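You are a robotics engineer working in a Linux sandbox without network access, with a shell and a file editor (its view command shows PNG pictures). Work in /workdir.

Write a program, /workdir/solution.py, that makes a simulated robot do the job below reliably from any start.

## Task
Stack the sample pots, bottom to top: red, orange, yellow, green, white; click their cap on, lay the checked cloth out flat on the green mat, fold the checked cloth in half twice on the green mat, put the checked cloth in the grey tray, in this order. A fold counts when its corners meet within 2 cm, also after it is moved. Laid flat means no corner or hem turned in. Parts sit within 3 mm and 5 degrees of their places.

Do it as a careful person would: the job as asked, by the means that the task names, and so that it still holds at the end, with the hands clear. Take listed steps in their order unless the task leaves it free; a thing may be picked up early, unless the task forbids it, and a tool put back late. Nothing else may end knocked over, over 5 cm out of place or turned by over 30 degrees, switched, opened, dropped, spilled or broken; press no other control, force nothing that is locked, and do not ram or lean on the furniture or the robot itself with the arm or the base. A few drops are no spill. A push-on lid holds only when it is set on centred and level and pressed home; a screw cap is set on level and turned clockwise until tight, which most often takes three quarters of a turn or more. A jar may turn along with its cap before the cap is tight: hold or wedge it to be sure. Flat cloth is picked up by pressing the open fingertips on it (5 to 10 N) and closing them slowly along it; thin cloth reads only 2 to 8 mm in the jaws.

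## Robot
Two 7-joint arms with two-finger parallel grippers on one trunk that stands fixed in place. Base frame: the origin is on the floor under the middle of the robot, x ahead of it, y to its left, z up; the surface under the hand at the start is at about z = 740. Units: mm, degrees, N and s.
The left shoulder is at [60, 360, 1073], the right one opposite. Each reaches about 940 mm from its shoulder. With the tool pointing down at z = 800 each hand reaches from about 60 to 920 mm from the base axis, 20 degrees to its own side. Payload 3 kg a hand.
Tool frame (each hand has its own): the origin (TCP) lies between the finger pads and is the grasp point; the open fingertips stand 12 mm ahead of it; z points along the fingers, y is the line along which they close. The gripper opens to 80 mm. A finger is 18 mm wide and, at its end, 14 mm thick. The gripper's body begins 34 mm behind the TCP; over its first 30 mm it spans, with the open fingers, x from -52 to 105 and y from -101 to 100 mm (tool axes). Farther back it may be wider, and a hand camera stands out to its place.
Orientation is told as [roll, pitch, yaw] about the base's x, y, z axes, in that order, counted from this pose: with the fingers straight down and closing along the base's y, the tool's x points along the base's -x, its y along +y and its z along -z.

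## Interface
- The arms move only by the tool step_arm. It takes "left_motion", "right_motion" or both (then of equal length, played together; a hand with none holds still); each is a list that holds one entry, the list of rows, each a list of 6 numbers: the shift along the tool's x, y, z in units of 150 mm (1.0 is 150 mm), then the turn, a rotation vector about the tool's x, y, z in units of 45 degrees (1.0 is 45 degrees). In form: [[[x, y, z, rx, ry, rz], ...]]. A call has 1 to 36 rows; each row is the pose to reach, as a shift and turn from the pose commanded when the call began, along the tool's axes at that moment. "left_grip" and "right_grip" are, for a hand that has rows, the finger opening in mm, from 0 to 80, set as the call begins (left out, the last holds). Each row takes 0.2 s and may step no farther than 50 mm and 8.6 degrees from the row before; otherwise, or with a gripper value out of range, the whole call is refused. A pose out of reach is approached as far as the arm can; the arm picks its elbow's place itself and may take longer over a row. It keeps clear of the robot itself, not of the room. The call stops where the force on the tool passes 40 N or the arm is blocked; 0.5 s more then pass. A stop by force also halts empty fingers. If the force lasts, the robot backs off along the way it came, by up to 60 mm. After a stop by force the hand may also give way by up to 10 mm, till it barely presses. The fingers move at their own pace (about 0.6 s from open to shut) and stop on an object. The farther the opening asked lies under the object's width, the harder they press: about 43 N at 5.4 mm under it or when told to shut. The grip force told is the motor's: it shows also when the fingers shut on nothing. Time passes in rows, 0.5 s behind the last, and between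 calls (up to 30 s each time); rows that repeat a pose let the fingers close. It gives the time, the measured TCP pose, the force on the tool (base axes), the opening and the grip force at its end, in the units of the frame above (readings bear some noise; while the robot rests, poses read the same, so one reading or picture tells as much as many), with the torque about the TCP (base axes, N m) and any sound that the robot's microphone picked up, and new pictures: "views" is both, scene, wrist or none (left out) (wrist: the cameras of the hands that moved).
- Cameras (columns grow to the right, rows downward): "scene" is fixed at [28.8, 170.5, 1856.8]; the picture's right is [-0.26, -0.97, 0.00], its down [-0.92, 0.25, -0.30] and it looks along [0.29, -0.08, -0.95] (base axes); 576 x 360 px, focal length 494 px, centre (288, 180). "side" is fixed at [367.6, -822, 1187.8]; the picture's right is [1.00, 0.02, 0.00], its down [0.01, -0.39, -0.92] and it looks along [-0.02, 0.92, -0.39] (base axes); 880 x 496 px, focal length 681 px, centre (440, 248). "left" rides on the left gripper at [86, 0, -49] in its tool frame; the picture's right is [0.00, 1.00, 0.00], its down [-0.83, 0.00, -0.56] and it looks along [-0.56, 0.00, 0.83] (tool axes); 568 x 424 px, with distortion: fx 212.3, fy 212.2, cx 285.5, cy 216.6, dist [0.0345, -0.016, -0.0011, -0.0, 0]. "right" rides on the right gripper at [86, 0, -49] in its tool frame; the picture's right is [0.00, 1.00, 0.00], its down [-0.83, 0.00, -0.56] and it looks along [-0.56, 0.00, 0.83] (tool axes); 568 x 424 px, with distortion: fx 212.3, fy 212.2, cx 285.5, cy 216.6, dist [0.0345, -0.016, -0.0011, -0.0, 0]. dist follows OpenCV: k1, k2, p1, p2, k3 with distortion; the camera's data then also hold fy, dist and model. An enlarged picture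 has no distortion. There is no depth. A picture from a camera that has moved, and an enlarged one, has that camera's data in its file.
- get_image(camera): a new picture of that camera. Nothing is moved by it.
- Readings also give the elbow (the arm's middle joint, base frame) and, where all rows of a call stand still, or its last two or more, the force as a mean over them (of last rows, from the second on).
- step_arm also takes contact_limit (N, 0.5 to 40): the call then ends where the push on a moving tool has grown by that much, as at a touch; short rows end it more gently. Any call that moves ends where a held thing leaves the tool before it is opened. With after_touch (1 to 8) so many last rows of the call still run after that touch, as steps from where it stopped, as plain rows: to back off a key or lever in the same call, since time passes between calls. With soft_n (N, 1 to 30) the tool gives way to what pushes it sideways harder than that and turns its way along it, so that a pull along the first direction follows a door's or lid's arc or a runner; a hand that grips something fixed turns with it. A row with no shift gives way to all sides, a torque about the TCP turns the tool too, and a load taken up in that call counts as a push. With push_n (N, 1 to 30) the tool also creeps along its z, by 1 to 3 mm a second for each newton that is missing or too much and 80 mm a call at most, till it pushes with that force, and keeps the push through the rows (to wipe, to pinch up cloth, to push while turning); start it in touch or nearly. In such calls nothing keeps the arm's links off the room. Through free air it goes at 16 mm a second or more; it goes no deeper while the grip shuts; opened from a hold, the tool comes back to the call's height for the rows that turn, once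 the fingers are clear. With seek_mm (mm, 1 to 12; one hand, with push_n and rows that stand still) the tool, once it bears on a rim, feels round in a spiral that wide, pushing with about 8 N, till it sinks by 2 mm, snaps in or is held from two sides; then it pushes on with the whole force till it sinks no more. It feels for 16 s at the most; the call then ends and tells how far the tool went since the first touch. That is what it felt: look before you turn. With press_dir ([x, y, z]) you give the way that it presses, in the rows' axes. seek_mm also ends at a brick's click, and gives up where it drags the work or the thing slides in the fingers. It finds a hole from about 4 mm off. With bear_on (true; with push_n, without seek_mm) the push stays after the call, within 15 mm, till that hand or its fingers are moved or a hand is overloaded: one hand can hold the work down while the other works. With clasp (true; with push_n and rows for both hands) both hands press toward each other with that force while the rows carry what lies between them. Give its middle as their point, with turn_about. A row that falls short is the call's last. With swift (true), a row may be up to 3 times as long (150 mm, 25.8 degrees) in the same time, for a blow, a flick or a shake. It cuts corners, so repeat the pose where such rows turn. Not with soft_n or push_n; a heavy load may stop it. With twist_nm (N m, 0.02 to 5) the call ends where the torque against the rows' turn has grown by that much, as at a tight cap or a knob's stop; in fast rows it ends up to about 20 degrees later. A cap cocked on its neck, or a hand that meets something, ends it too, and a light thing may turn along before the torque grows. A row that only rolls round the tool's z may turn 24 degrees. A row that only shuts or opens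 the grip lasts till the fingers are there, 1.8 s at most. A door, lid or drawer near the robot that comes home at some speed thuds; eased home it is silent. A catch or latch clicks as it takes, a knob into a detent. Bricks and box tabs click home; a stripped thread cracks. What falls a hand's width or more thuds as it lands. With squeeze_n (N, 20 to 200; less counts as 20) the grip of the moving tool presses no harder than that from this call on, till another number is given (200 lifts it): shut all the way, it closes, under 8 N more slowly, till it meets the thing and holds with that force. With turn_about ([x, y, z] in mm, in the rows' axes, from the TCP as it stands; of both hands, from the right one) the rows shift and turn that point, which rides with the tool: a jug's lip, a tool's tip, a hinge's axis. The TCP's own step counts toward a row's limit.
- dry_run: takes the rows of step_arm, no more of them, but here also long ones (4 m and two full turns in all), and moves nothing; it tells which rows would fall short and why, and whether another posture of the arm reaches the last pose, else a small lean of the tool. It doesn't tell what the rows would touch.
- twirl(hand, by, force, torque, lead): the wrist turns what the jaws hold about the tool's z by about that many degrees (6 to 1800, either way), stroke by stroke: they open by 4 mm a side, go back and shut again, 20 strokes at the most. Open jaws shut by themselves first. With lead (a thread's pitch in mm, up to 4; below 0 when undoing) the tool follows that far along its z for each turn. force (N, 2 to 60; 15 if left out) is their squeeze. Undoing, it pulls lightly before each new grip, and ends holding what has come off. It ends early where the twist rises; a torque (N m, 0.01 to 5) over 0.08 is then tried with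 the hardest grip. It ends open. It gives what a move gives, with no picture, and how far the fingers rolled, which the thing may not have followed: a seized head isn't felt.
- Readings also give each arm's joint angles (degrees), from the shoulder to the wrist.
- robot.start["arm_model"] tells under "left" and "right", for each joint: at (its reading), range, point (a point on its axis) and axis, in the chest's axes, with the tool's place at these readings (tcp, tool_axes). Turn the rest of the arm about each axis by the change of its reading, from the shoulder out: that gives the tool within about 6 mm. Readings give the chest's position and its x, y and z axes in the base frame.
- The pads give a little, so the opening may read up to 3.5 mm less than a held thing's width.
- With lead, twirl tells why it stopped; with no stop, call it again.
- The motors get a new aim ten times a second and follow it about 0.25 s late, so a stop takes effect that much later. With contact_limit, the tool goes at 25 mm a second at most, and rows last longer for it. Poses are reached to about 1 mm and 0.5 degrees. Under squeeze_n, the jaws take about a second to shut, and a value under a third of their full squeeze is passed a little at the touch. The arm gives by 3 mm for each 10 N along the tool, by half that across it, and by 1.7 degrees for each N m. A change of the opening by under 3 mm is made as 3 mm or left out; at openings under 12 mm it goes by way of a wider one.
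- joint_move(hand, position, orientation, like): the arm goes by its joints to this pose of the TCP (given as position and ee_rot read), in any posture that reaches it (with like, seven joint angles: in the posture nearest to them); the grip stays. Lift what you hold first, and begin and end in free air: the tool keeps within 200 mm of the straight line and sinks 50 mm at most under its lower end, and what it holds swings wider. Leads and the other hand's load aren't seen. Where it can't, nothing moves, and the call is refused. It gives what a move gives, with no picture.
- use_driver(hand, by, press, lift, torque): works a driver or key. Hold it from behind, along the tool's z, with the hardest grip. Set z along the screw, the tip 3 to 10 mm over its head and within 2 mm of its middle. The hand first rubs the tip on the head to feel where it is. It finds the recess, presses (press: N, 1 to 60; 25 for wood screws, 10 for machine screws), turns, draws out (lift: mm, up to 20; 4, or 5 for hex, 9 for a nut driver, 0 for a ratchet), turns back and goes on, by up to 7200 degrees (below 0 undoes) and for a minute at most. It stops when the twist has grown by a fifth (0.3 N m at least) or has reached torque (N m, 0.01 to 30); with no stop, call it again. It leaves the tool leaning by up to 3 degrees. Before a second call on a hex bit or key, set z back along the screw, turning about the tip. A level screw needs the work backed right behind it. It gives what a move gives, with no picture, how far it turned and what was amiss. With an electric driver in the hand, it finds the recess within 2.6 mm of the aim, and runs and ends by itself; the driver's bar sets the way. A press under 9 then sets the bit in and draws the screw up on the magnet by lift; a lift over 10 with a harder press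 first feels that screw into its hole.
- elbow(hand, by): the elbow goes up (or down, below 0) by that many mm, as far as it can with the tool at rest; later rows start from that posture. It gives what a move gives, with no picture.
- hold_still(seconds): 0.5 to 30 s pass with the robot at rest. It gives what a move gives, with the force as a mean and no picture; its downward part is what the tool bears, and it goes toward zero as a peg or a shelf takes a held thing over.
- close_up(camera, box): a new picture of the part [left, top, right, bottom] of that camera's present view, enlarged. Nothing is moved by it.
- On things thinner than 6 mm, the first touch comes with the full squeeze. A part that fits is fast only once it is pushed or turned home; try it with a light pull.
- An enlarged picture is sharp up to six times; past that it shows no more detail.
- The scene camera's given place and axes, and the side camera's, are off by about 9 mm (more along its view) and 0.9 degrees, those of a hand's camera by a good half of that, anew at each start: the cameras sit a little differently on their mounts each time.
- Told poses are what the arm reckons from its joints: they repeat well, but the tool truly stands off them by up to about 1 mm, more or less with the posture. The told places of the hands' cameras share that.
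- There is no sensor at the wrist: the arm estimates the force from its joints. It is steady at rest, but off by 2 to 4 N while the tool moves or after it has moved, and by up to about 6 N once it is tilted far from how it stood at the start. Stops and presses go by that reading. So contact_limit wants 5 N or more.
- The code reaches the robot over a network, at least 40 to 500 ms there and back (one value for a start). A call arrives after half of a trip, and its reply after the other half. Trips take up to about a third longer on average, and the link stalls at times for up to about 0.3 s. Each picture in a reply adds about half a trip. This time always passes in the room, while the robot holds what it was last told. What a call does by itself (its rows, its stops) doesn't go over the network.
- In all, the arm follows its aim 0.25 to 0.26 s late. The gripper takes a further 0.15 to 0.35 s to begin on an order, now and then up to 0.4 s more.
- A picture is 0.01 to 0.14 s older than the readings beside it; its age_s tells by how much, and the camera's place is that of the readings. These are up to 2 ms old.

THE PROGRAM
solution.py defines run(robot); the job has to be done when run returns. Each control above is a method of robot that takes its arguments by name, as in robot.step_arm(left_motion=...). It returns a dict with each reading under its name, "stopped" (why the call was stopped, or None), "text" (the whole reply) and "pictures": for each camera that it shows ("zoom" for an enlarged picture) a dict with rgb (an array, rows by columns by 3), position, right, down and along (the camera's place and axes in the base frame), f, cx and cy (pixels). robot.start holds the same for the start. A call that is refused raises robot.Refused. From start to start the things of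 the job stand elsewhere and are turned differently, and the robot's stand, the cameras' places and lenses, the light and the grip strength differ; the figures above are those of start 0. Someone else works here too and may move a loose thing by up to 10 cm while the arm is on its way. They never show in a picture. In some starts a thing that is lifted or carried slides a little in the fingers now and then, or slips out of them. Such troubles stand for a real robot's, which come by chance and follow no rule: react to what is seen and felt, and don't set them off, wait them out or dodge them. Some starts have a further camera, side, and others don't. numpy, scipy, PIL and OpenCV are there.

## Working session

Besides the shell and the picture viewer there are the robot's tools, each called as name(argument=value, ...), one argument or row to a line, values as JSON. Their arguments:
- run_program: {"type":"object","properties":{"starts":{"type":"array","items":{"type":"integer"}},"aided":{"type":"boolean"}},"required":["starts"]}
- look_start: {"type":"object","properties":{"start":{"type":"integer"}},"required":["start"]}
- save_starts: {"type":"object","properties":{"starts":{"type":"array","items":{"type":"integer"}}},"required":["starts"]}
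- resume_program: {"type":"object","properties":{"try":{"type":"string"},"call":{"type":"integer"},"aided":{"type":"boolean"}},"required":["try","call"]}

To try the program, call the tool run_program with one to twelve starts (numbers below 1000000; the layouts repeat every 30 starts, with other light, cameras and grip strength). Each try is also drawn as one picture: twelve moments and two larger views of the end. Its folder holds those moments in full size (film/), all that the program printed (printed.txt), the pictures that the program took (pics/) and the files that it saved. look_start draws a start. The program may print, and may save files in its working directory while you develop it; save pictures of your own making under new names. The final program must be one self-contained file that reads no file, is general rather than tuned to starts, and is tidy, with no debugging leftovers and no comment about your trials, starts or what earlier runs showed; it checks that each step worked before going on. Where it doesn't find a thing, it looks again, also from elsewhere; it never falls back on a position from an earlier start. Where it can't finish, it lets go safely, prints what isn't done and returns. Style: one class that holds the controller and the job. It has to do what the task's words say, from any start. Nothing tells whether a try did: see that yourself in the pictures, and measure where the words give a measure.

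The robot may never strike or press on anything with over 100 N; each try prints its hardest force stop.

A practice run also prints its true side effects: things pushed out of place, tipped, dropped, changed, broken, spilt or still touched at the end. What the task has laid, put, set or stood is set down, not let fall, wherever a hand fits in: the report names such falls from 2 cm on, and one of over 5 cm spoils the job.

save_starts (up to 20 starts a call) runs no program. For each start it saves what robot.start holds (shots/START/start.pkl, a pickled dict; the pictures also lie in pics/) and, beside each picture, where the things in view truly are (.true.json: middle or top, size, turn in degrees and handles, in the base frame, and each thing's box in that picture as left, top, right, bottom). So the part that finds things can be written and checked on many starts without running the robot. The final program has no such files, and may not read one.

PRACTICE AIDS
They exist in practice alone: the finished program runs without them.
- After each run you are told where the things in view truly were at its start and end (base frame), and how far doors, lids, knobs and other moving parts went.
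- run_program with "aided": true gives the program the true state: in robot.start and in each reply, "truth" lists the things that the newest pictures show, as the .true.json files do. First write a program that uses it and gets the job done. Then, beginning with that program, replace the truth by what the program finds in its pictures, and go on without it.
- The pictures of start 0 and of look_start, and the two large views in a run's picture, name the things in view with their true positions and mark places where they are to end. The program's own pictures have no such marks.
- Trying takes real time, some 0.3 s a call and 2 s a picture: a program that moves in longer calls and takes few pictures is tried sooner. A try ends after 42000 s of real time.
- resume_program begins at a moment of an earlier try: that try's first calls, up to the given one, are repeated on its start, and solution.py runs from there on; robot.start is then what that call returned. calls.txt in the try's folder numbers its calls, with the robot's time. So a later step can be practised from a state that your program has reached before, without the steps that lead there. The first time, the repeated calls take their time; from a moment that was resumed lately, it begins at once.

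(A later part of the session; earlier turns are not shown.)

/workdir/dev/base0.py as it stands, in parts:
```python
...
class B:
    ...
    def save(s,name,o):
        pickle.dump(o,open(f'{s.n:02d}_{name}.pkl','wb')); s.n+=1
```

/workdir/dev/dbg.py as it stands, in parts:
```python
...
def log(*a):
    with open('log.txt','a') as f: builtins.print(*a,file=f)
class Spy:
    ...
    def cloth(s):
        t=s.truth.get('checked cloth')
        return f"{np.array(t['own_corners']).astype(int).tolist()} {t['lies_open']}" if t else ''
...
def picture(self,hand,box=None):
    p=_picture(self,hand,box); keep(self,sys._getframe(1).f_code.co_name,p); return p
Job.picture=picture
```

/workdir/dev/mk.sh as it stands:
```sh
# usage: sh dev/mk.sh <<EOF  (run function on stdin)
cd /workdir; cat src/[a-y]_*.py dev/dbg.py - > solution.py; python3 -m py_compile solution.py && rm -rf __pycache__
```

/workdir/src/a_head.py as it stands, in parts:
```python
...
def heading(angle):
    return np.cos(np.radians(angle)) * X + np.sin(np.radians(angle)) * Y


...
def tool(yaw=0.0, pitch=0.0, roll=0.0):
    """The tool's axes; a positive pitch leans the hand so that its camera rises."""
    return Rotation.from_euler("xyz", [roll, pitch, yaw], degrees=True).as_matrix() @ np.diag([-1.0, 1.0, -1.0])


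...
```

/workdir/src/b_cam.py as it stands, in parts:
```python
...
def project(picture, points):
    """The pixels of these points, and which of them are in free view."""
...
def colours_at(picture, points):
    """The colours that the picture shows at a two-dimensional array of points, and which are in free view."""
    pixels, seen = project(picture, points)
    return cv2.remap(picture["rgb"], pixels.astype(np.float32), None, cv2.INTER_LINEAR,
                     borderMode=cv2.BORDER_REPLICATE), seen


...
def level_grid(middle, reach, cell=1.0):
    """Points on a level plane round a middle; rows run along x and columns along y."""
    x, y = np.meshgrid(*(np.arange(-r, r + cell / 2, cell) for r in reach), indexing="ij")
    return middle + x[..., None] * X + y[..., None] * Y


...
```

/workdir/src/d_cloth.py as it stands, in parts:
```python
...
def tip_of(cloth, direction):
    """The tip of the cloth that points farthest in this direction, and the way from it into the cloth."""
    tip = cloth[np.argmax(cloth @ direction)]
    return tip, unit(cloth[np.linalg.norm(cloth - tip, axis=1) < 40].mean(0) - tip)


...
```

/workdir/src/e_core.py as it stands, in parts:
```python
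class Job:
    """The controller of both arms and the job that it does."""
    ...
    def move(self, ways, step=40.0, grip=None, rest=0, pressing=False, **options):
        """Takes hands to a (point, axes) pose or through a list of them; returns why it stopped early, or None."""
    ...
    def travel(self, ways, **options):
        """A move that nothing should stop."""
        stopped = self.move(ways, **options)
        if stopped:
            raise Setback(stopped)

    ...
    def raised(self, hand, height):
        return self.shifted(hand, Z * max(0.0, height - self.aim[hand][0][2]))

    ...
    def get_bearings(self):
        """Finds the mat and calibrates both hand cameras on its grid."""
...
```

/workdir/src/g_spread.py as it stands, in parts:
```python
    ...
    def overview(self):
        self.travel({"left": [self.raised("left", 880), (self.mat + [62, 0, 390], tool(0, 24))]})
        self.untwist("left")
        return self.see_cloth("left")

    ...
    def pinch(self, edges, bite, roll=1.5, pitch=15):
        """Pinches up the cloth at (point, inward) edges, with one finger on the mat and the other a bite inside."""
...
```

View /workdir/runs/028_start8/film.png

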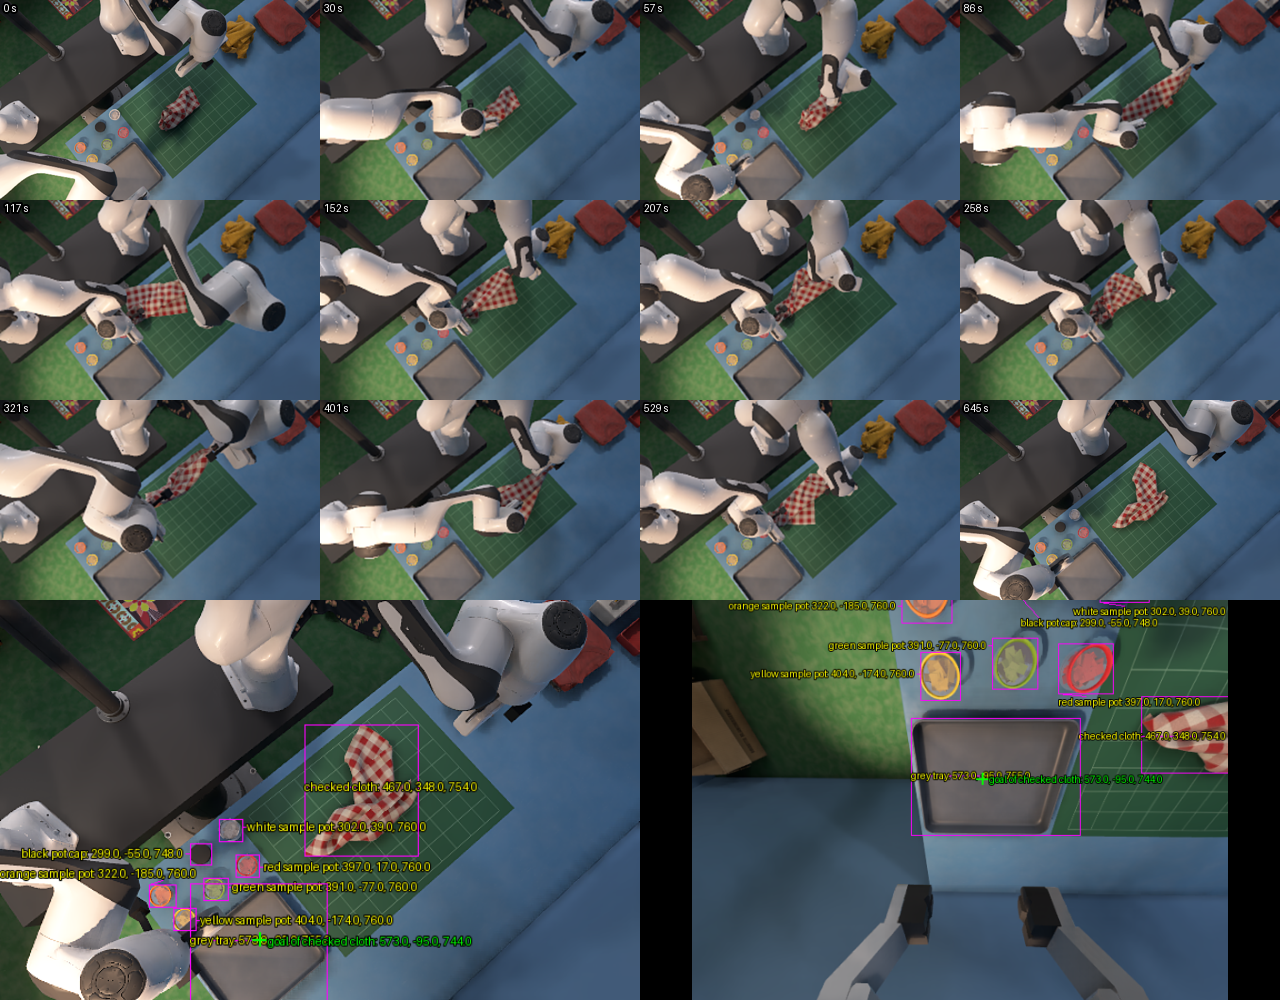

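```bash
cd /workdir && ls shots/*/pics/000_side.png | cut -d/ -f2 | sort -n | tr '\n' ' '
cat >> dev/dbg.py <<'E'
def shot(j,name,p,half,cam='side'):
    pic=j.robot.start['pictures'].get(cam) if 'pictures' in j.robot.start else None
    if pic is None:
        try: pic=list(j.robot.get_image(camera=cam)['pictures'].values())[0]; j.robot.start.setdefault('pictures',{})[cam]=pic
        except Exception: return
    (u,v),_=project(pic,p); r=half*pic['f']/((p-pic['position'])@np.array(pic['along'])); hh,ww=pic['rgb'].shape[:2]
    o=j.robot.close_up(camera=cam,box=[int(max(0,u-r)),int(max(0,v-r)),int(min(ww,u+r)),int(min(hh,v+r))])
    cv2.imwrite(f'{j.robot.n:03d}_{name}.png',list(o['pictures'].values())[0]['rgb'][...,::-1]); log('shot',name,j.robot.cloth())
_see=Job.see_cloth
def see_cloth(self,hand):
    self.first=None
    try: return _see(self,hand)
    finally:
        p=self.first; g=level_grid(self.mat+2*Z,(260,310),1.5); im=colours_at(p,g)[0].copy()
        for c in self.robot.truth.get('checked cloth',{}).get('own_corners',[]):
            cv2.circle(im,(int((c[1]-g[0,0,1])/1.5),int((c[0]-g[0,0,0])/1.5)),3,(0,255,255),-1)
        cv2.imwrite(f'{self.robot.n:03d}_top.png',im[...,::-1])
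Job.see_cloth=see_cloth
E
sed -i 's/    p=_picture(self,hand,box); keep/    p=_picture(self,hand,box); self.first=getattr(self,"first",None) or p; keep/' dev/dbg.py
cat > dev/rows.py <<'E'
import sys,glob
from PIL import Image, ImageDraw
# usage: rows.py cols,w,h pattern dirs...
cols,w,h=map(int,sys.argv[1].split(',')); cells=[]
for d in sys.argv[3:]:
    cells+=sorted(glob.glob(d+'/[0-9]'+sys.argv[2]+'.png'))
    while len(cells)%cols: cells.append(None)
M=Image.new('RGB',(w*cols,h*(len(cells)//cols)))
for i,f in enumerate(cells):
    if f:
        im=Image.open(f).convert('RGB'); s=min(w/im.width,h/im.height); im=im.resize((int(im.width*s),int(im.height*s)),Image.LANCZOS)
        ImageDraw.Draw(im).text((2,2),f.split('start')[1][:-4],fill=(255,255,0)); M.paste(im,(w*(i%cols),h*(i//cols)))
M.save('/workdir/pics/m.png')
E
sh dev/mk.sh <<'E'
def run(robot):
    j=Job(Spy(robot)); j.get_bearings(); m=j.mat
    j.pinch({"left": tip_of(j.overview(), heading(110))}, 30, pitch=25)
    top=m+[-90,-220,600]
    j.travel({"left": [j.raised("left", 900), (top, tool())],'right':[(np.array([300,-400,1000.]),tool())]*2}, grip=0, rest=3)
    shot(j,'hang',top-330*Z,300)
    j.move({'left':[(top+d*Z,tool()) for d in (90,-30,-30,90,-30,-30,0)]},step=140,swift=True,rest=5)
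    shot(j,'shakeZ',top-330*Z,300)
    j.move({'left':[(top+d*X,tool()) for d in (70,70,-70,-70,70,70,-70,-70,0)]},step=145,swift=True,rest=12)
    shot(j,'shakeX',top-330*Z,300)
    j.travel({"left": [(top-60*Z,tool()),(m + [190, 280, 60], tool())]}, step=25)
    j.travel({"right": (m + [10, -230, 290], tool(0, 20))})
    j.see_cloth('right')
E
```

```text
0 1 2 3 4 5 6 7 8 9 10 11 12 13 14 15 16 17 18 19 30 31 32 33 34 35 36 37 38 39 40 41 42 43 44 45 46 47 48 49 
```

```bash
cd /workdir && ls . src dev runs && wc -l src/* && cat src/a_head.py src/b_cam.py
```

```text
.:
dev
pics
runs
shots
solution.py
src
start0
summ.py

dev:
L
base0.py
cl0.py
dbg.py
ev.sh
last.sh
ld.py
lg.sh
mk.sh
mont.py
r_pots.py
r_spread.py
rows.py
sub.py
t1.py
t2.py
t3.py
t4.py
t5.py
t6.py
tops.py
v0.py
which.py

runs:
002_start0
003_start0
004_start0
005_start1
005_start13
005_start3
005_start7
006_start7
007_start7
008_start7
009_start8
010_start10
010_start15
010_start3
011_start0
011_start1
011_start10
011_start15
011_start3
011_start8
012_start7
013_start7
014_start7
015_start7
016_start7
017_start7
018_start7
019_start7
020_start7
021_start7
022_start7
023_start7
024_start10
024_start11
024_start17
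024_start2
024_start4
024_start9
025_start11
025_start17
025_start3
026_start10
026_start18
026_start3
026_start41
026_start5
026_start8
028_start0
028_start3
028_start7
028_start8

src:
a_head.py
b_cam.py
c_pots.py
d_cloth.py
e_core.py
f_pots.py
g_spread.py
   83 src/a_head.py
  163 src/b_cam.py
   71 src/c_pots.py
   56 src/d_cloth.py
  126 src/e_core.py
  140 src/f_pots.py
  149 src/g_spread.py
  788 total
"""Stacks and caps the sample pots, then spreads the checked cloth, folds it twice and puts it in the tray.

Everything is found with the hand cameras, whose mounts are first calibrated on the grid of the mat.
Lengths are in mm, angles in degrees, and places in the base frame.
"""
import cv2
import numpy as np
from scipy import ndimage, optimize
from scipy.spatial.transform import Rotation

HANDS = ("left", "right")
SIDE = {"left": 1, "right": -1}
X, Y, Z = np.eye(3)
SHOULDER = {hand: 60 * X + 360 * SIDE[hand] * Y for hand in HANDS}
FINGER_LINE = 0.24      # the fingers hide what lies lower than this in a hand picture (tangent of the angle)

TABLE = 740.0
MAT = np.array([440.0, 570.0])
MAT_GRID = 50.0
TRAY = np.array([230.0, 260.0])
TRAY_RIM, TRAY_FLOOR = 30.0, 4.0

# The parts of the stack from the bottom up, with their looks as looks_of tells them.
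PARTS = {"red": (1.0, 0.0, 0), "orange": (0.45, -0.5, 0), "yellow": (0.1, -0.75, 0), "green": (-0.15, -0.75, 0),
         "white": (0.08, -0.1, 0), "cap": (0.0, 0.0, 1)}
POT_RADIUS, POT_HEIGHT, CAP_HEIGHT, NESTING = 26.0, 40.0, 17.0, 6.0

LONG, SHORT = 412.0, 354.0


class Setback(Exception):
    """A step did not work, but may be tried again."""


class GiveUp(Exception):
    """The job cannot be finished."""


# Geometry

def at(point, height):
    return np.array([point[0], point[1], height], float)


def unit(vector):
    return vector / np.linalg.norm(vector)


def heading(angle):
    return np.cos(np.radians(angle)) * X + np.sin(np.radians(angle)) * Y


def bearing(vector):
    return np.degrees(np.arctan2(vector[1], vector[0]))


def nearest_turn(angle, wanted, period):
    return wanted + (angle - wanted + period / 2) % period - period / 2


def turn(rotation_vector):
    return Rotation.from_rotvec(rotation_vector, degrees=True).as_matrix()


def turn_between(first, second):
    return Rotation.from_matrix(first.T @ second).as_rotvec(degrees=True)


def tool(yaw=0.0, pitch=0.0, roll=0.0):
    """The tool's axes; a positive pitch leans the hand so that its camera rises."""
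    return Rotation.from_euler("xyz", [roll, pitch, yaw], degrees=True).as_matrix() @ np.diag([-1.0, 1.0, -1.0])


def pointed(axes, towards, angle):
    """These axes, leaned so that the fingers point a little towards a level direction."""
    return turn(np.cross(-Z, towards) * angle) @ axes


def tcp_over(point, axes):
    """Where the TCP is when the lowest edges of the fingertips are at this point."""
    return point - 12 * axes[:, 2] + 9 * axes[:, 0] * np.clip(10 * axes[2, 0], -1, 1)


# Pictures

def axes_of(picture):
    return np.array([picture["right"], picture["down"], picture["along"]], float).T


def lens_of(picture):
    matrix = np.array([[picture["f"], 0, picture["cx"] - 0.5],
                       [0, picture.get("fy", picture["f"]), picture["cy"] - 0.5],
                       [0, 0, 1.0]])
    return matrix, np.asarray(picture.get("dist", np.zeros(5)), float)


def remounted(picture, mount):
    """The picture with its camera shifted and turned by the six numbers of a mount's error."""
    axes = axes_of(picture)
    right, down, along = (axes @ turn(mount[3:])).T
    return dict(picture, position=picture["position"] + axes @ mount[:3], right=right, down=down, along=along)


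def project(picture, points):
    """The pixels of these points, and which of them are in free view."""
    local = (np.asarray(points, float) - picture["position"]) @ axes_of(picture)
    depth = np.maximum(local[..., 2], 1.0)
    x, y = local[..., 0] / depth, local[..., 1] / depth
    matrix, (k1, k2, p1, p2, k3) = lens_of(picture)
    r2 = np.minimum(x * x + y * y, 3.0)
    radial = 1 + r2 * (k1 + r2 * (k2 + r2 * k3))
    u = matrix[0, 0] * (x * radial + 2 * p1 * x * y + p2 * (r2 + 2 * x * x)) + matrix[0, 2]
    v = matrix[1, 1] * (y * radial + 2 * p2 * x * y + p1 * (r2 + 2 * y * y)) + matrix[1, 2]
    rows, cols = picture["rgb"].shape[:2]
    seen = (local[..., 2] > 1) & (u >= 0) & (u <= cols - 1) & (v >= 0) & (v <= rows - 1) & (y < FINGER_LINE)
    return np.stack([u, v], -1), seen


def colours_at(picture, points):
    """The colours that the picture shows at a two-dimensional array of points, and which are in free view."""
    pixels, seen = project(picture, points)
    return cv2.remap(picture["rgb"], pixels.astype(np.float32), None, cv2.INTER_LINEAR,
                     borderMode=cv2.BORDER_REPLICATE), seen


def local_rays(picture, pixels):
    flat = cv2.undistortPoints(np.asarray(pixels, float).reshape(-1, 1, 2), *lens_of(picture))[:, 0]
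    return np.c_[flat, np.ones(len(flat))]


def on_plane(picture, rays, height):
    ways = rays @ axes_of(picture).T
    return (picture["position"] + ways * ((height - picture["position"][2]) / np.minimum(ways[:, 2:], -1e-3)))[:, :2]


def level_grid(middle, reach, cell=1.0):
    """Points on a level plane round a middle; rows run along x and columns along y."""
    x, y = np.meshgrid(*(np.arange(-r, r + cell / 2, cell) for r in reach), indexing="ij")
    return middle + x[..., None] * X + y[..., None] * Y


def tints(rgb, blur=1.0):
    """How red and how blue each pixel is against its green, whatever its brightness."""
    light = np.log(cv2.GaussianBlur(rgb.astype(np.float32), (0, 0), blur) + 6)
    return light[..., 0] - light[..., 1], light[..., 2] - light[..., 1]


def disc(radius):
    return cv2.getStructuringElement(cv2.MORPH_ELLIPSE, (2 * radius + 1,) * 2)


def peak(values):
    return np.unravel_index(np.argmax(values), values.shape)


def correlate(values, pattern):
    return cv2.filter2D(values.astype(np.float32), -1, pattern.astype(np.float32), borderType=cv2.BORDER_CONSTANT)


# Mat and tray

def mat_coloured(rgb):
    red, blue = tints(rgb, 2.0)
    return (red < -0.12) & (blue < -0.06)


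def tray_coloured(rgb):
    red, blue = tints(rgb)
    return (red > -0.2) & (red - blue > -0.22)


def outside(points, middle, angle, size):
    """How far points lie outside a level rectangle, seen from above; negative within it."""
    return (np.abs((points - middle) @ turn(angle * Z))[..., :2] - size / 2).max(-1)


def find_rectangle(picture, coloured, middle, angles, size):
    """The middle, turn and size of a rectangle that has this colour and none of it round about, or None."""
    cell = 3
    grid = level_grid(middle, size, cell)
    rgb, seen = colours_at(picture, grid)
    signs = np.where(coloured(rgb), 1, -1) * seen
    best, clearest = None, 0.5
    for angle in angles:
        distance = outside(level_grid(0 * Z, (360, 360), cell), 0 * Z, angle, size)
        pattern = -distance * np.exp(-(distance / 16) ** 2)
        match = correlate(signs, pattern) / np.abs(pattern).sum()
        if match.max() > clearest:
            best, clearest = (grid[peak(match)], angle, size), match.max()
    return best


def find_mat(picture):
    found = find_rectangle(picture, mat_coloured, at(picture["position"], TABLE), [0], MAT)
    return found[0] if found else None


def grid_lines(picture, mat):
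    """Rays to points on the thin pale lines of the mat, and the base axis that each line runs across."""
    grey = np.log(picture["rgb"].astype(np.float32).sum(2) + 20)
    d = {order: ndimage.gaussian_filter(grey, 1.3, order=order) for order in ((0, 1), (1, 0), (0, 2), (2, 0), (1, 1))}
    angle = 0.5 * np.arctan2(-2 * d[1, 1], d[2, 0] - d[0, 2])
    nx, ny = np.cos(angle), np.sin(angle)
    curve = d[0, 2] * nx * nx + 2 * d[1, 1] * nx * ny + d[2, 0] * ny * ny
    shift = -(d[0, 1] * nx + d[1, 0] * ny) / np.minimum(curve, -1e-6)
    inside = cv2.erode(mat_coloured(picture["rgb"]).astype(np.uint8), disc(4)) > 0
    v, u = np.nonzero(inside & (curve < -0.022) & (np.abs(shift) < 0.55))
    if not len(v):
        return np.zeros((0, 3)), np.zeros(0, int)
    normals = np.c_[nx[v, u], ny[v, u]]
    pixels = np.c_[u, v] + normals * shift[v, u][:, None]
    rays = local_rays(picture, pixels)
    places = on_plane(picture, rays, TABLE)
    ways = np.abs(on_plane(picture, local_rays(picture, pixels + normals[:, ::-1] * [1, -1]), TABLE) - places)
    steep = np.linalg.norm(places - picture["position"][:2], axis=1) < 1.3 * (picture["position"][2] - TABLE)
    on_mat = (np.abs(places - mat[:2]) < MAT / 2 - 15).all(1)
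    good = np.nonzero(on_mat & steep & (ways.min(1) < 0.2 * ways.max(1)))[0]
    good = good[::max(1, len(good) // 500)]
    return rays[good], ways[good].argmin(1)


def fit_mounts(views, mat):
    """The mount errors that bring the grid lines of all (hand, picture) views together, and the worst misfit."""
    lines = [(HANDS.index(hand), picture, *grid_lines(picture, mat)) for hand, picture in views]
    if min(len(rays) for _, _, rays, _ in lines) < 60:
        return None, np.inf

    def misfits(values):
        pitch = MAT_GRID + values[15]
        for index, picture, rays, across in lines:
            places = on_plane(remounted(picture, values[6 * index:6 * index + 6]), rays, TABLE + values[16])
            places = (places - mat[:2]) @ turn(values[14] * Z)[:2, :2] - values[12:14]
            yield (places[np.arange(len(across)), across] + pitch / 2) % pitch - pitch / 2

    def residuals(values):
        return np.concatenate([*misfits(values), values[:12] * np.tile([0.1, 0.1, 0.1, 1, 1, 1], 2)])

    values = np.zeros(17)
    phases = np.exp(2j * np.pi * residuals(values)[:-12] / MAT_GRID)
    across = np.concatenate([line[3] for line in lines])
    values[12:14] = [np.angle(phases[across == axis].sum()) * MAT_GRID / (2 * np.pi) for axis in (0, 1)]
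    for scale in (5, 0.7):
        values = optimize.least_squares(residuals, values, loss="cauchy", f_scale=scale).x
    return dict(zip(HANDS, values[:12].reshape(2, 6))), max(np.median(np.abs(m)) for m in misfits(values))
```

```bash
cd /workdir && cat src/d_cloth.py src/e_core.py
```

```text
# The cloth, as the points of the table that it covers, one to the square mm

def cloth_coloured(rgb):
    red, blue = tints(rgb)
    return (red > -0.06) & (blue > -0.6)


def find_cloth(picture, mat):
    """The largest patch of cloth colour that has red checks all over, or None."""
    grid = level_grid(mat + 2 * Z, (330, 400))
    rgb, seen = colours_at(picture, grid)
    coloured = cloth_coloured(rgb) & seen
    checked = cv2.dilate((coloured & (tints(rgb)[0] > 0.6)).astype(np.uint8), disc(30))
    patches = ndimage.label(cv2.morphologyEx(checked * coloured, cv2.MORPH_OPEN, disc(2)))[0]
    sizes = np.bincount(patches.ravel(), minlength=2)[1:]
    return grid[ndimage.binary_fill_holes(patches == 1 + sizes.argmax())] if sizes.max() > 3000 else None


def outermost(cloth, direction):
    reach = cloth @ direction
    return cloth[reach > reach.max() - 1].mean(0)


def tip_of(cloth, direction):
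    """The tip of the cloth that points farthest in this direction, and the way from it into the cloth."""
    tip = cloth[np.argmax(cloth @ direction)]
    return tip, unit(cloth[np.linalg.norm(cloth - tip, axis=1) < 40].mean(0) - tip)


def corners_of(cloth):
    """The corners of cloth that lies about square to the table, by (far or near, left or right) as signs."""
    return {(x, y): outermost(cloth, unit(x * X + y * Y)) + 1.5 * unit(x * X + y * Y) for x in (1, -1) for y in (1, -1)}


def sides_of(cloth):
    """The lengths of the far and the near side, and those of the left and the right side."""
    corners = corners_of(cloth)
    return (np.array([np.linalg.norm(corners[x, 1] - corners[x, -1]) for x in (1, -1)]),
            np.array([np.linalg.norm(corners[1, y] - corners[-1, y]) for y in (1, -1)]))


def shows_long_hem(cloth):
    """Whether the far side of the cloth is one whole long hem that lies nearly straight."""
    corners = corners_of(cloth)
    hem = corners[1, 1] - corners[1, -1]
    along, beyond = ((cloth - corners[1, -1]) @ np.c_[unit(hem), np.cross(unit(hem), Z)]).T
    if not LONG - 16 < np.linalg.norm(hem) < LONG + 12 or abs(bearing(hem) - 90) > 20:
        return False
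    return all(abs(beyond[np.abs(along - place) < 5].max(initial=-99)) < 18 for place in np.arange(20, LONG - 30, 20))


def lies_flat(cloth):
    lengths, widths = sides_of(cloth)
    return np.abs(np.r_[lengths - LONG, widths - SHORT]).max() < 9 and len(cloth) > 0.97 * LONG * SHORT


class Job:
    """The controller of both arms and the job that it does."""

    def __init__(self, robot):
        self.robot = robot
        self.state = robot.start
        self.aim = {hand: self.pose(hand) for hand in HANDS}
        self.mount = {hand: np.zeros(6) for hand in HANDS}
        self.mat = self.tray = None
        self.stack = []

    # Moving

    def pose(self, hand):
        roll, pitch, yaw = self.state[hand + "_ee_rot"]
        return np.array(self.state[hand + "_position"], float), tool(yaw, pitch, roll)

    def place(self, hand):
        return self.pose(hand)[0]

    def opening(self, hand):
        return self.state[hand + "_opening"]

    def rows_through(self, ways, step):
        """Evenly spaced poses that take each hand through its waypoints, all hands in step."""
        rows = {hand: [self.aim[hand]] for hand in ways}
        for goals in zip(*ways.values()):
            legs = {hand: (*rows[hand][-1], point - rows[hand][-1][0], turn_between(rows[hand][-1][1], axes))
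                    for hand, (point, axes) in zip(ways, goals)}
            count = max(max(np.linalg.norm(shift) / step, np.linalg.norm(spin) / 8) for _, _, shift, spin in legs.values())
            shares = np.linspace(0, 1, max(1, int(np.ceil(count))) + 1)[1:]
            for hand, (point, axes, shift, spin) in legs.items():
                rows[hand] += [(point + share * shift, axes @ turn(share * spin)) for share in shares]
        return {hand: poses[1:] for hand, poses in rows.items()}

    def move(self, ways, step=40.0, grip=None, rest=0, pressing=False, **options):
        """Takes hands to a (point, axes) pose or through a list of them; returns why it stopped early, or None."""
        ways = {hand: way if isinstance(way, list) else [way] for hand, way in ways.items()}
        rows = self.rows_through({hand: way + way[-1:] * rest for hand, way in ways.items()}, step)
        if grip is not None:
            options.update({hand + "_grip": float(grip) for hand in ways})
        for first in range(0, len(next(iter(rows.values()))), 36):
            for hand in ways:
                origin, frame = self.aim[hand]
                part = rows[hand][first:first + 36]
                options[hand + "_motion"] = [[[*map(float, (point - origin) @ frame / 150),
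                                               *map(float, turn_between(frame, axes) / 45)] for point, axes in part]]
                self.aim[hand] = part[-1]
            self.state = self.robot.step_arm(**options)
            for hand in ways:
                (point, axes), (aimed_point, aimed_axes) = self.pose(hand), self.aim[hand]
                astray = np.linalg.norm(point - aimed_point) > 2 or np.linalg.norm(turn_between(axes, aimed_axes)) > 1
                if self.state["stopped"] or (astray and not pressing):
                    self.aim[hand] = point, axes
            if self.state["stopped"]:
                break
        return self.state["stopped"]

    def travel(self, ways, **options):
        """A move that nothing should stop."""
        stopped = self.move(ways, **options)
        if stopped:
            raise Setback(stopped)

    def shifted(self, hand, shift):
        return self.aim[hand][0] + shift, self.aim[hand][1]

    def raised(self, hand, height):
        return self.shifted(hand, Z * max(0.0, height - self.aim[hand][0][2]))

    def set_grip(self, hands, opening, **options):
        return self.move({hand: self.aim[hand] for hand in hands}, grip=opening, **options)

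    def untwist(self, hand):
        """Brings the elbow back up if the arm has swung it aside to reach a place near its shoulder."""
        if abs(self.state[hand + "_joint angles"][2]) > 45:
            like = [bearing(self.place(hand) - SHOULDER[hand]), 0, 0, 120, 0, 60, 0]
            try:
                self.state = self.robot.joint_move(hand=hand, position=self.state[hand + "_position"],
                                                   orientation=self.state[hand + "_ee_rot"], like=[*map(float, like)])
            except self.robot.Refused:
                return
            self.aim[hand] = self.pose(hand)

    # Looking

    def picture(self, hand, box=None):
        reply = self.robot.close_up(camera=hand, box=box) if box else self.robot.get_image(camera=hand)
        return remounted(next(iter(reply["pictures"].values())), self.mount[hand])

    def get_bearings(self):
        """Finds the mat and calibrates both hand cameras on its grid."""
        aside = at((500, -330), 1080), tool()
        for y in (300, 450, 150):
            self.travel({"left": (at((580, y), 1130), tool(0, 24)), "right": aside}, grip=80)
            overview = self.picture("left")
            self.mat = find_mat(overview)
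            if self.mat is not None:
                break
        else:
            raise GiveUp("the green mat was not found")
        stations = {"left": [(120, 0, 260, tool(0, 30)), (80, 60, 160, tool(70)), (80, 0, 160, tool()),
                             (80, -30, 160, tool(-90))],
                    "right": [(-20, -220, 240, tool(40, 25)), (-50, -200, 160, tool(120)),
                              (-20, -200, 160, tool(-30))]}
        for shift in (0 * X, 30 * X + 20 * Z):
            views = []
            for hand, poses in stations.items():
                for *offset, axes in poses:
                    self.travel({hand: (self.mat + offset + shift, axes)})
                    views.append((hand, self.picture(hand)))
                self.park(hand)
            mounts, misfit = fit_mounts(views, self.mat)
            if misfit < 0.8:
                self.mount = mounts
                refined = find_mat(remounted(overview, mounts["left"]))
                self.mat = self.mat if refined is None else refined
                return
        raise GiveUp("the hand cameras could not be calibrated")

    def park(self, *hands):
        spots = {"left": at((500, self.mat[1] + 250), 1050), "right": at((480, self.mat[1] - 480), 1050)}
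        for hand in hands:
            self.travel({hand: [self.raised(hand, 880), (spots[hand], tool())]})
            self.untwist(hand)
```

```bash
cd /workdir && cat src/g_spread.py dev/dbg.py dev/mk.sh dev/L; sed -n '/^def run/,$p' solution.py
```

```text
    # Handling the cloth

    def see_cloth(self, hand):
        """The cloth as this hand's camera shows it from where it is."""
        picture = self.picture(hand)
        cloth = find_cloth(picture, self.mat)
        if cloth is not None:
            pixels = project(picture, cloth[::20])[0]
            box = np.clip([pixels.min(0) - 12, pixels.max(0) + 12], 0, picture["rgb"].shape[1::-1])
            cloth = find_cloth(self.picture(hand, [int(edge) for edge in box.ravel()]), self.mat)
        if cloth is None:
            raise Setback("the cloth is not in view")
        log('cloth', len(cloth) / LONG / SHORT, *sides_of(cloth), self.robot.cloth())
        return cloth

    def overview(self):
        self.travel({"left": [self.raised("left", 880), (self.mat + [62, 0, 390], tool(0, 24))]})
        self.untwist("left")
        return self.see_cloth("left")

    def edge_seen(self, hand, edge, inward):
        """Where the cloth's edge crosses the line that runs inward through a point close to it."""
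        line = at(edge, TABLE + 3) + np.arange(30, -40, -0.5)[:, None] * inward
        rgb = colours_at(self.picture(hand), line[:, None] + np.arange(-6, 7)[:, None] * np.cross(inward, Z))[0]
        bare = cloth_coloured(rgb).mean(1) < 0.5
        if bare[0] or not bare.any():
            raise Setback("the cloth's edge is not where it was")
        log('edge', hand, (line[bare.argmax()] - edge) @ inward)
        return at(line[bare.argmax()], TABLE)

    def holds_cloth(self, hand):
        return 0.6 < self.opening(hand) < 25 and self.state[hand + "_gripper_force"] > 2

    def press(self, poses, depth):
        """Lowers the fingertips on to what lies under these poses, and then that much deeper."""
        self.travel({hand: (point + 14 * Z, axes) for hand, (point, axes) in poses.items()}, step=25)
        pressed = {}
        for hand, (point, axes) in poses.items():
            self.move({hand: (point - 7 * Z, axes)}, step=1.5, contact_limit=5, pressing=True)
            pressed[hand] = at(point, self.place(hand)[2] - depth), axes
        self.move(pressed, step=1.5, pressing=True)
        return pressed

    def pinch(self, edges, bite, roll=1.5, pitch=15):
        """Pinches up the cloth at (point, inward) edges, with one finger on the mat and the other a bite inside."""
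        gap = 8
        for _ in range(3):
            poses = {}
            for hand, (edge, inward) in edges.items():
                axes = pointed(tool(nearest_turn(bearing(inward) + 90, 20 * SIDE[hand], 180), pitch), inward, roll)
                poses[hand] = tcp_over(at(edge, TABLE) + inward * (bite - gap) / 2, axes), axes
            self.travel({hand: [self.raised(hand, 850), (at(point, 850), axes)] for hand, (point, axes) in poses.items()},
                        grip=bite + gap, squeeze_n=200)
            for hand, (edge, inward) in edges.items():
                poses[hand] = poses[hand][0] + self.edge_seen(hand, edge, inward) - at(edge, TABLE), poses[hand][1]
            pressed = self.press(poses, 3)
            for opening in (*np.arange(bite + gap - 5, 11, -5), 0):
                self.move(pressed, grip=opening, pressing=True)
            if any(self.opening(hand) > 10 for hand in edges):
                self.move(pressed, grip=0, pressing=True)
            edges = {hand: edge for hand, edge in edges.items() if not self.holds_cloth(hand)}
            if not edges:
                return
            bite += 4
        raise Setback("the cloth could not be pinched up")

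    def let_go(self, *hands):
        self.set_grip(hands, 40)
        self.move({hand: self.raised(hand, 880) for hand in hands})

    def put_down(self):
        """Lays whatever a hand still holds down on the mat, and brings both hands clear."""
        holding = [hand for hand in HANDS if self.holds_cloth(hand)]
        if holding:
            self.park(*(hand for hand in HANDS if hand not in holding))
            spots = {hand: self.mat + (140 * SIDE[hand] - 30) * Y for hand in holding}
            for _ in range(3):
                if not self.move({hand: [self.raised(hand, 900), (at(spots[hand], max(900, self.place(hand)[2])), tool()),
                                         (spots[hand] + 50 * Z, tool())] for hand in holding}, step=30):
                    break
        self.let_go(*HANDS)
        self.park(*HANDS)

    # Spreading the cloth

    def abreast(self, span, *stations):
        """Ways for both hands, this far apart across the mat, through (x, z, lean of the fingers towards x) stations."""
        y = np.clip(320, self.mat[1] - 55, self.mat[1] + 40)
        return {hand: [(np.array([x, y + SIDE[hand] * span / 2, z]), pointed(tool(90 * SIDE[hand], 15), X, lean))
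                       for x, z, lean in stations] for hand in HANDS}

    def stretch(self, station):
        """Lifts the cloth that both hands hold and draws it taut; returns how far apart they may then be."""
        span = np.clip(np.linalg.norm(self.place("left") - self.place("right")) - 20, 270, 440)
        self.travel(self.abreast(span, (560, 950, 0), station), step=35, grip=0)
        self.move(self.abreast(np.hypot(LONG, SHORT) + 30, station), step=3, contact_limit=6)
        if not all(self.holds_cloth(hand) for hand in HANDS):
            raise Setback("the cloth slipped out of a hand")
        span = np.linalg.norm(self.place("left") - self.place("right")) - 10
        log('span', span)
        return span

    def take_two_tips(self):
        """Hangs the cloth from one tip and trails it over the mat, so that the right hand can take its lowest corner."""
        self.pinch({"left": tip_of(self.overview(), heading(110))}, 36, pitch=25)
        self.travel({"left": [self.raised("left", 900), (self.mat + [-20, -220, 560], tool())]}, grip=0, rest=3)
        self.travel({"left": (self.mat + [-20, 240, 170], tool()),
                     "right": (self.mat + [10, -230, 290], tool(0, 20))}, step=30)
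        self.pinch({"right": tip_of(self.see_cloth("right"), -Y)}, 36)

    def trail_towards_robot(self):
        """Lays the cloth down from both hands so that what hung lowest lies open on the far side."""
        span = self.stretch((650, 1180, 20))
        drop = np.interp(span, [SHORT, SHORT + 10, LONG + 20, LONG + 50], [LONG, SHORT, SHORT, 290]) + 20
        self.travel(self.abreast(span, (670, TABLE + drop, 20), (440, TABLE + drop - 110, 10), (385, TABLE + 35, 0)), step=25)
        self.let_go("left")
        return self.overview()

    def take_far_hem(self, cloth):
        corners = corners_of(cloth)
        along = unit(corners[1, 1] - corners[1, -1])
        self.pinch({hand: (corners[1, side] - 30 * side * along, np.cross(Z, along)) for hand, side in SIDE.items()}, 26)

    def lay_flat(self):
        """Draws the cloth by its held hem over the table's edge on to the mat."""
        span = self.stretch((420, 1130, -20))
        self.travel(self.abreast(span, (200, 1130, -30), (200, 1050, -30), (400, 910, -30), (560, 800, -25),
                                 (660, TABLE + 19, -20)), step=30)
        self.set_grip(HANDS, 14)
        self.move({hand: self.shifted(hand, 30 * X + 6 * Z) for hand in HANDS}, step=8)
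        self.park("right")
        return self.overview()

    def spread(self):
        """Works the hands from tip to tip until they hold a long hem, and lays the cloth out by it."""
        self.take_two_tips()
        for _ in range(5):
            cloth = self.trail_towards_robot()
            if not shows_long_hem(cloth):
                self.pinch({"left": tip_of(cloth, heading(25))}, 36, pitch=20)
                continue
            self.let_go("right")
            self.take_far_hem(cloth)
            cloth = self.lay_flat()
            if lies_flat(cloth):
                return cloth
            self.take_far_hem(cloth)
        raise Setback("the cloth did not come to lie flat")


# ---- development only
import builtins, pickle, time, re, traceback, sys
np.set_printoptions(precision=1,suppress=True,linewidth=200)
def log(*a):
    with open('log.txt','a') as f: builtins.print(*a,file=f)
class Spy:
    def __init__(s,r):
        s.r=r; s.start=r.start; s.Refused=r.Refused; s.truth={}; s.n=0; s.t=0; s.note(r.start)
    def note(s,o):
        for t in o.get('truth') or []: s.truth[t['name']+('_top' if 'top' in t else '')]=t
    def cloth(s):
        t=s.truth.get('checked cloth')
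        return f"{np.array(t['own_corners']).astype(int).tolist()} {t['lies_open']}" if t else ''
    def __getattr__(s,name):
        def f(**k):
            o=getattr(s.r,name)(**k); s.n+=1; s.note(o)
            fr=sys._getframe(1); names=[]
            while fr and len(names)<2:
                if fr.f_code.co_name not in('move','travel','set_grip','<dictcomp>','<listcomp>','w'): names.append(fr.f_code.co_name)
                fr=fr.f_back
            if 'left_position' in o and name!='dry_run':
                s.t=o['time_s']
                hs=[h for h in HANDS if h+'_motion' in k or k.get('hand')==h]
                ex=[l for l in o['text'].split('\n') if not l.startswith(('left_','right_','time_s','chest','left joints','right joints'))]
                ex=re.sub(r'the force on the tool changed by as much.*|; the commanded pose is now the measured one|\(the readings are from after the stop\)|approached as far as the arm can|stops so far[^N]*N','',' '.join(ex))
                log(f"#{s.n} {o['time_s']} {'<'.join(names)}",*[f"{h[0]}{np.array(o[h+'_position'])} {np.array(o[h+'_ee_rot'])} F{o[h+'_force'][2]} o{o[h+"_opening"]} g{o[h+"_gripper_force"]:.0f} j3={o[h+'_joint angles'][2]:.0f}" for h in hs],ex)
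            return o
        return f
def keep(job,name,obj):
    pickle.dump((obj,dict(job.robot.truth),job.mat,{h:job.pose(h) for h in HANDS}),open(f'{job.robot.n:03d}_{name}.pkl','wb'))
_picture=Job.picture
def picture(self,hand,box=None):
    p=_picture(self,hand,box); self.first=getattr(self,"first",None) or p; keep(self,sys._getframe(1).f_code.co_name,p); return p
Job.picture=picture
def shot(j,name,p,half,cam='side'):
    pic=j.robot.start['pictures'].get(cam) if 'pictures' in j.robot.start else None
    if pic is None:
        try: pic=list(j.robot.get_image(camera=cam)['pictures'].values())[0]; j.robot.start.setdefault('pictures',{})[cam]=pic
        except Exception: return
    (u,v),_=project(pic,p); r=half*pic['f']/((p-pic['position'])@np.array(pic['along'])); hh,ww=pic['rgb'].shape[:2]
    o=j.robot.close_up(camera=cam,box=[int(max(0,u-r)),int(max(0,v-r)),int(min(ww,u+r)),int(min(hh,v+r))])
    cv2.imwrite(f'{j.robot.n:03d}_{name}.png',list(o['pictures'].values())[0]['rgb'][...,::-1]); log('shot',name,j.robot.cloth())
_see=Job.see_cloth
def see_cloth(self,hand):
    self.first=None
    try: return _see(self,hand)
    finally:
        p=self.first; g=level_grid(self.mat+2*Z,(260,310),1.5); im=colours_at(p,g)[0].copy()
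        for c in self.robot.truth.get('checked cloth',{}).get('own_corners',[]):
            cv2.circle(im,(int((c[1]-g[0,0,1])/1.5),int((c[0]-g[0,0,0])/1.5)),3,(0,255,255),-1)
        cv2.imwrite(f'{self.robot.n:03d}_top.png',im[...,::-1])
Job.see_cloth=see_cloth
# usage: sh dev/mk.sh <<EOF  (run function on stdin)
cd /workdir; cat src/[a-y]_*.py dev/dbg.py - > solution.py; python3 -m py_compile solution.py && rm -rf __pycache__
#!/bin/sh
ls -d /workdir/runs/$(ls /workdir/runs | tail -1 | cut -c1-3)_* | sed 's|/workdir/||'
def run(robot):
    j=Job(Spy(robot)); j.get_bearings(); m=j.mat
    j.pinch({"left": tip_of(j.overview(), heading(110))}, 30, pitch=25)
    top=m+[-90,-220,600]
    j.travel({"left": [j.raised("left", 900), (top, tool())],'right':[(np.array([300,-400,1000.]),tool())]*2}, grip=0, rest=3)
    shot(j,'hang',top-330*Z,300)
    j.move({'left':[(top+d*Z,tool()) for d in (90,-30,-30,90,-30,-30,0)]},step=140,swift=True,rest=5)
    shot(j,'shakeZ',top-330*Z,300)
    j.move({'left':[(top+d*X,tool()) for d in (70,70,-70,-70,70,70,-70,-70,0)]},step=145,swift=True,rest=12)
    shot(j,'shakeX',top-330*Z,300)
    j.travel({"left": [(top-60*Z,tool()),(m + [190, 280, 60], tool())]}, step=25)
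    j.travel({"right": (m + [10, -230, 290], tool(0, 20))})
    j.see_cloth('right')
```

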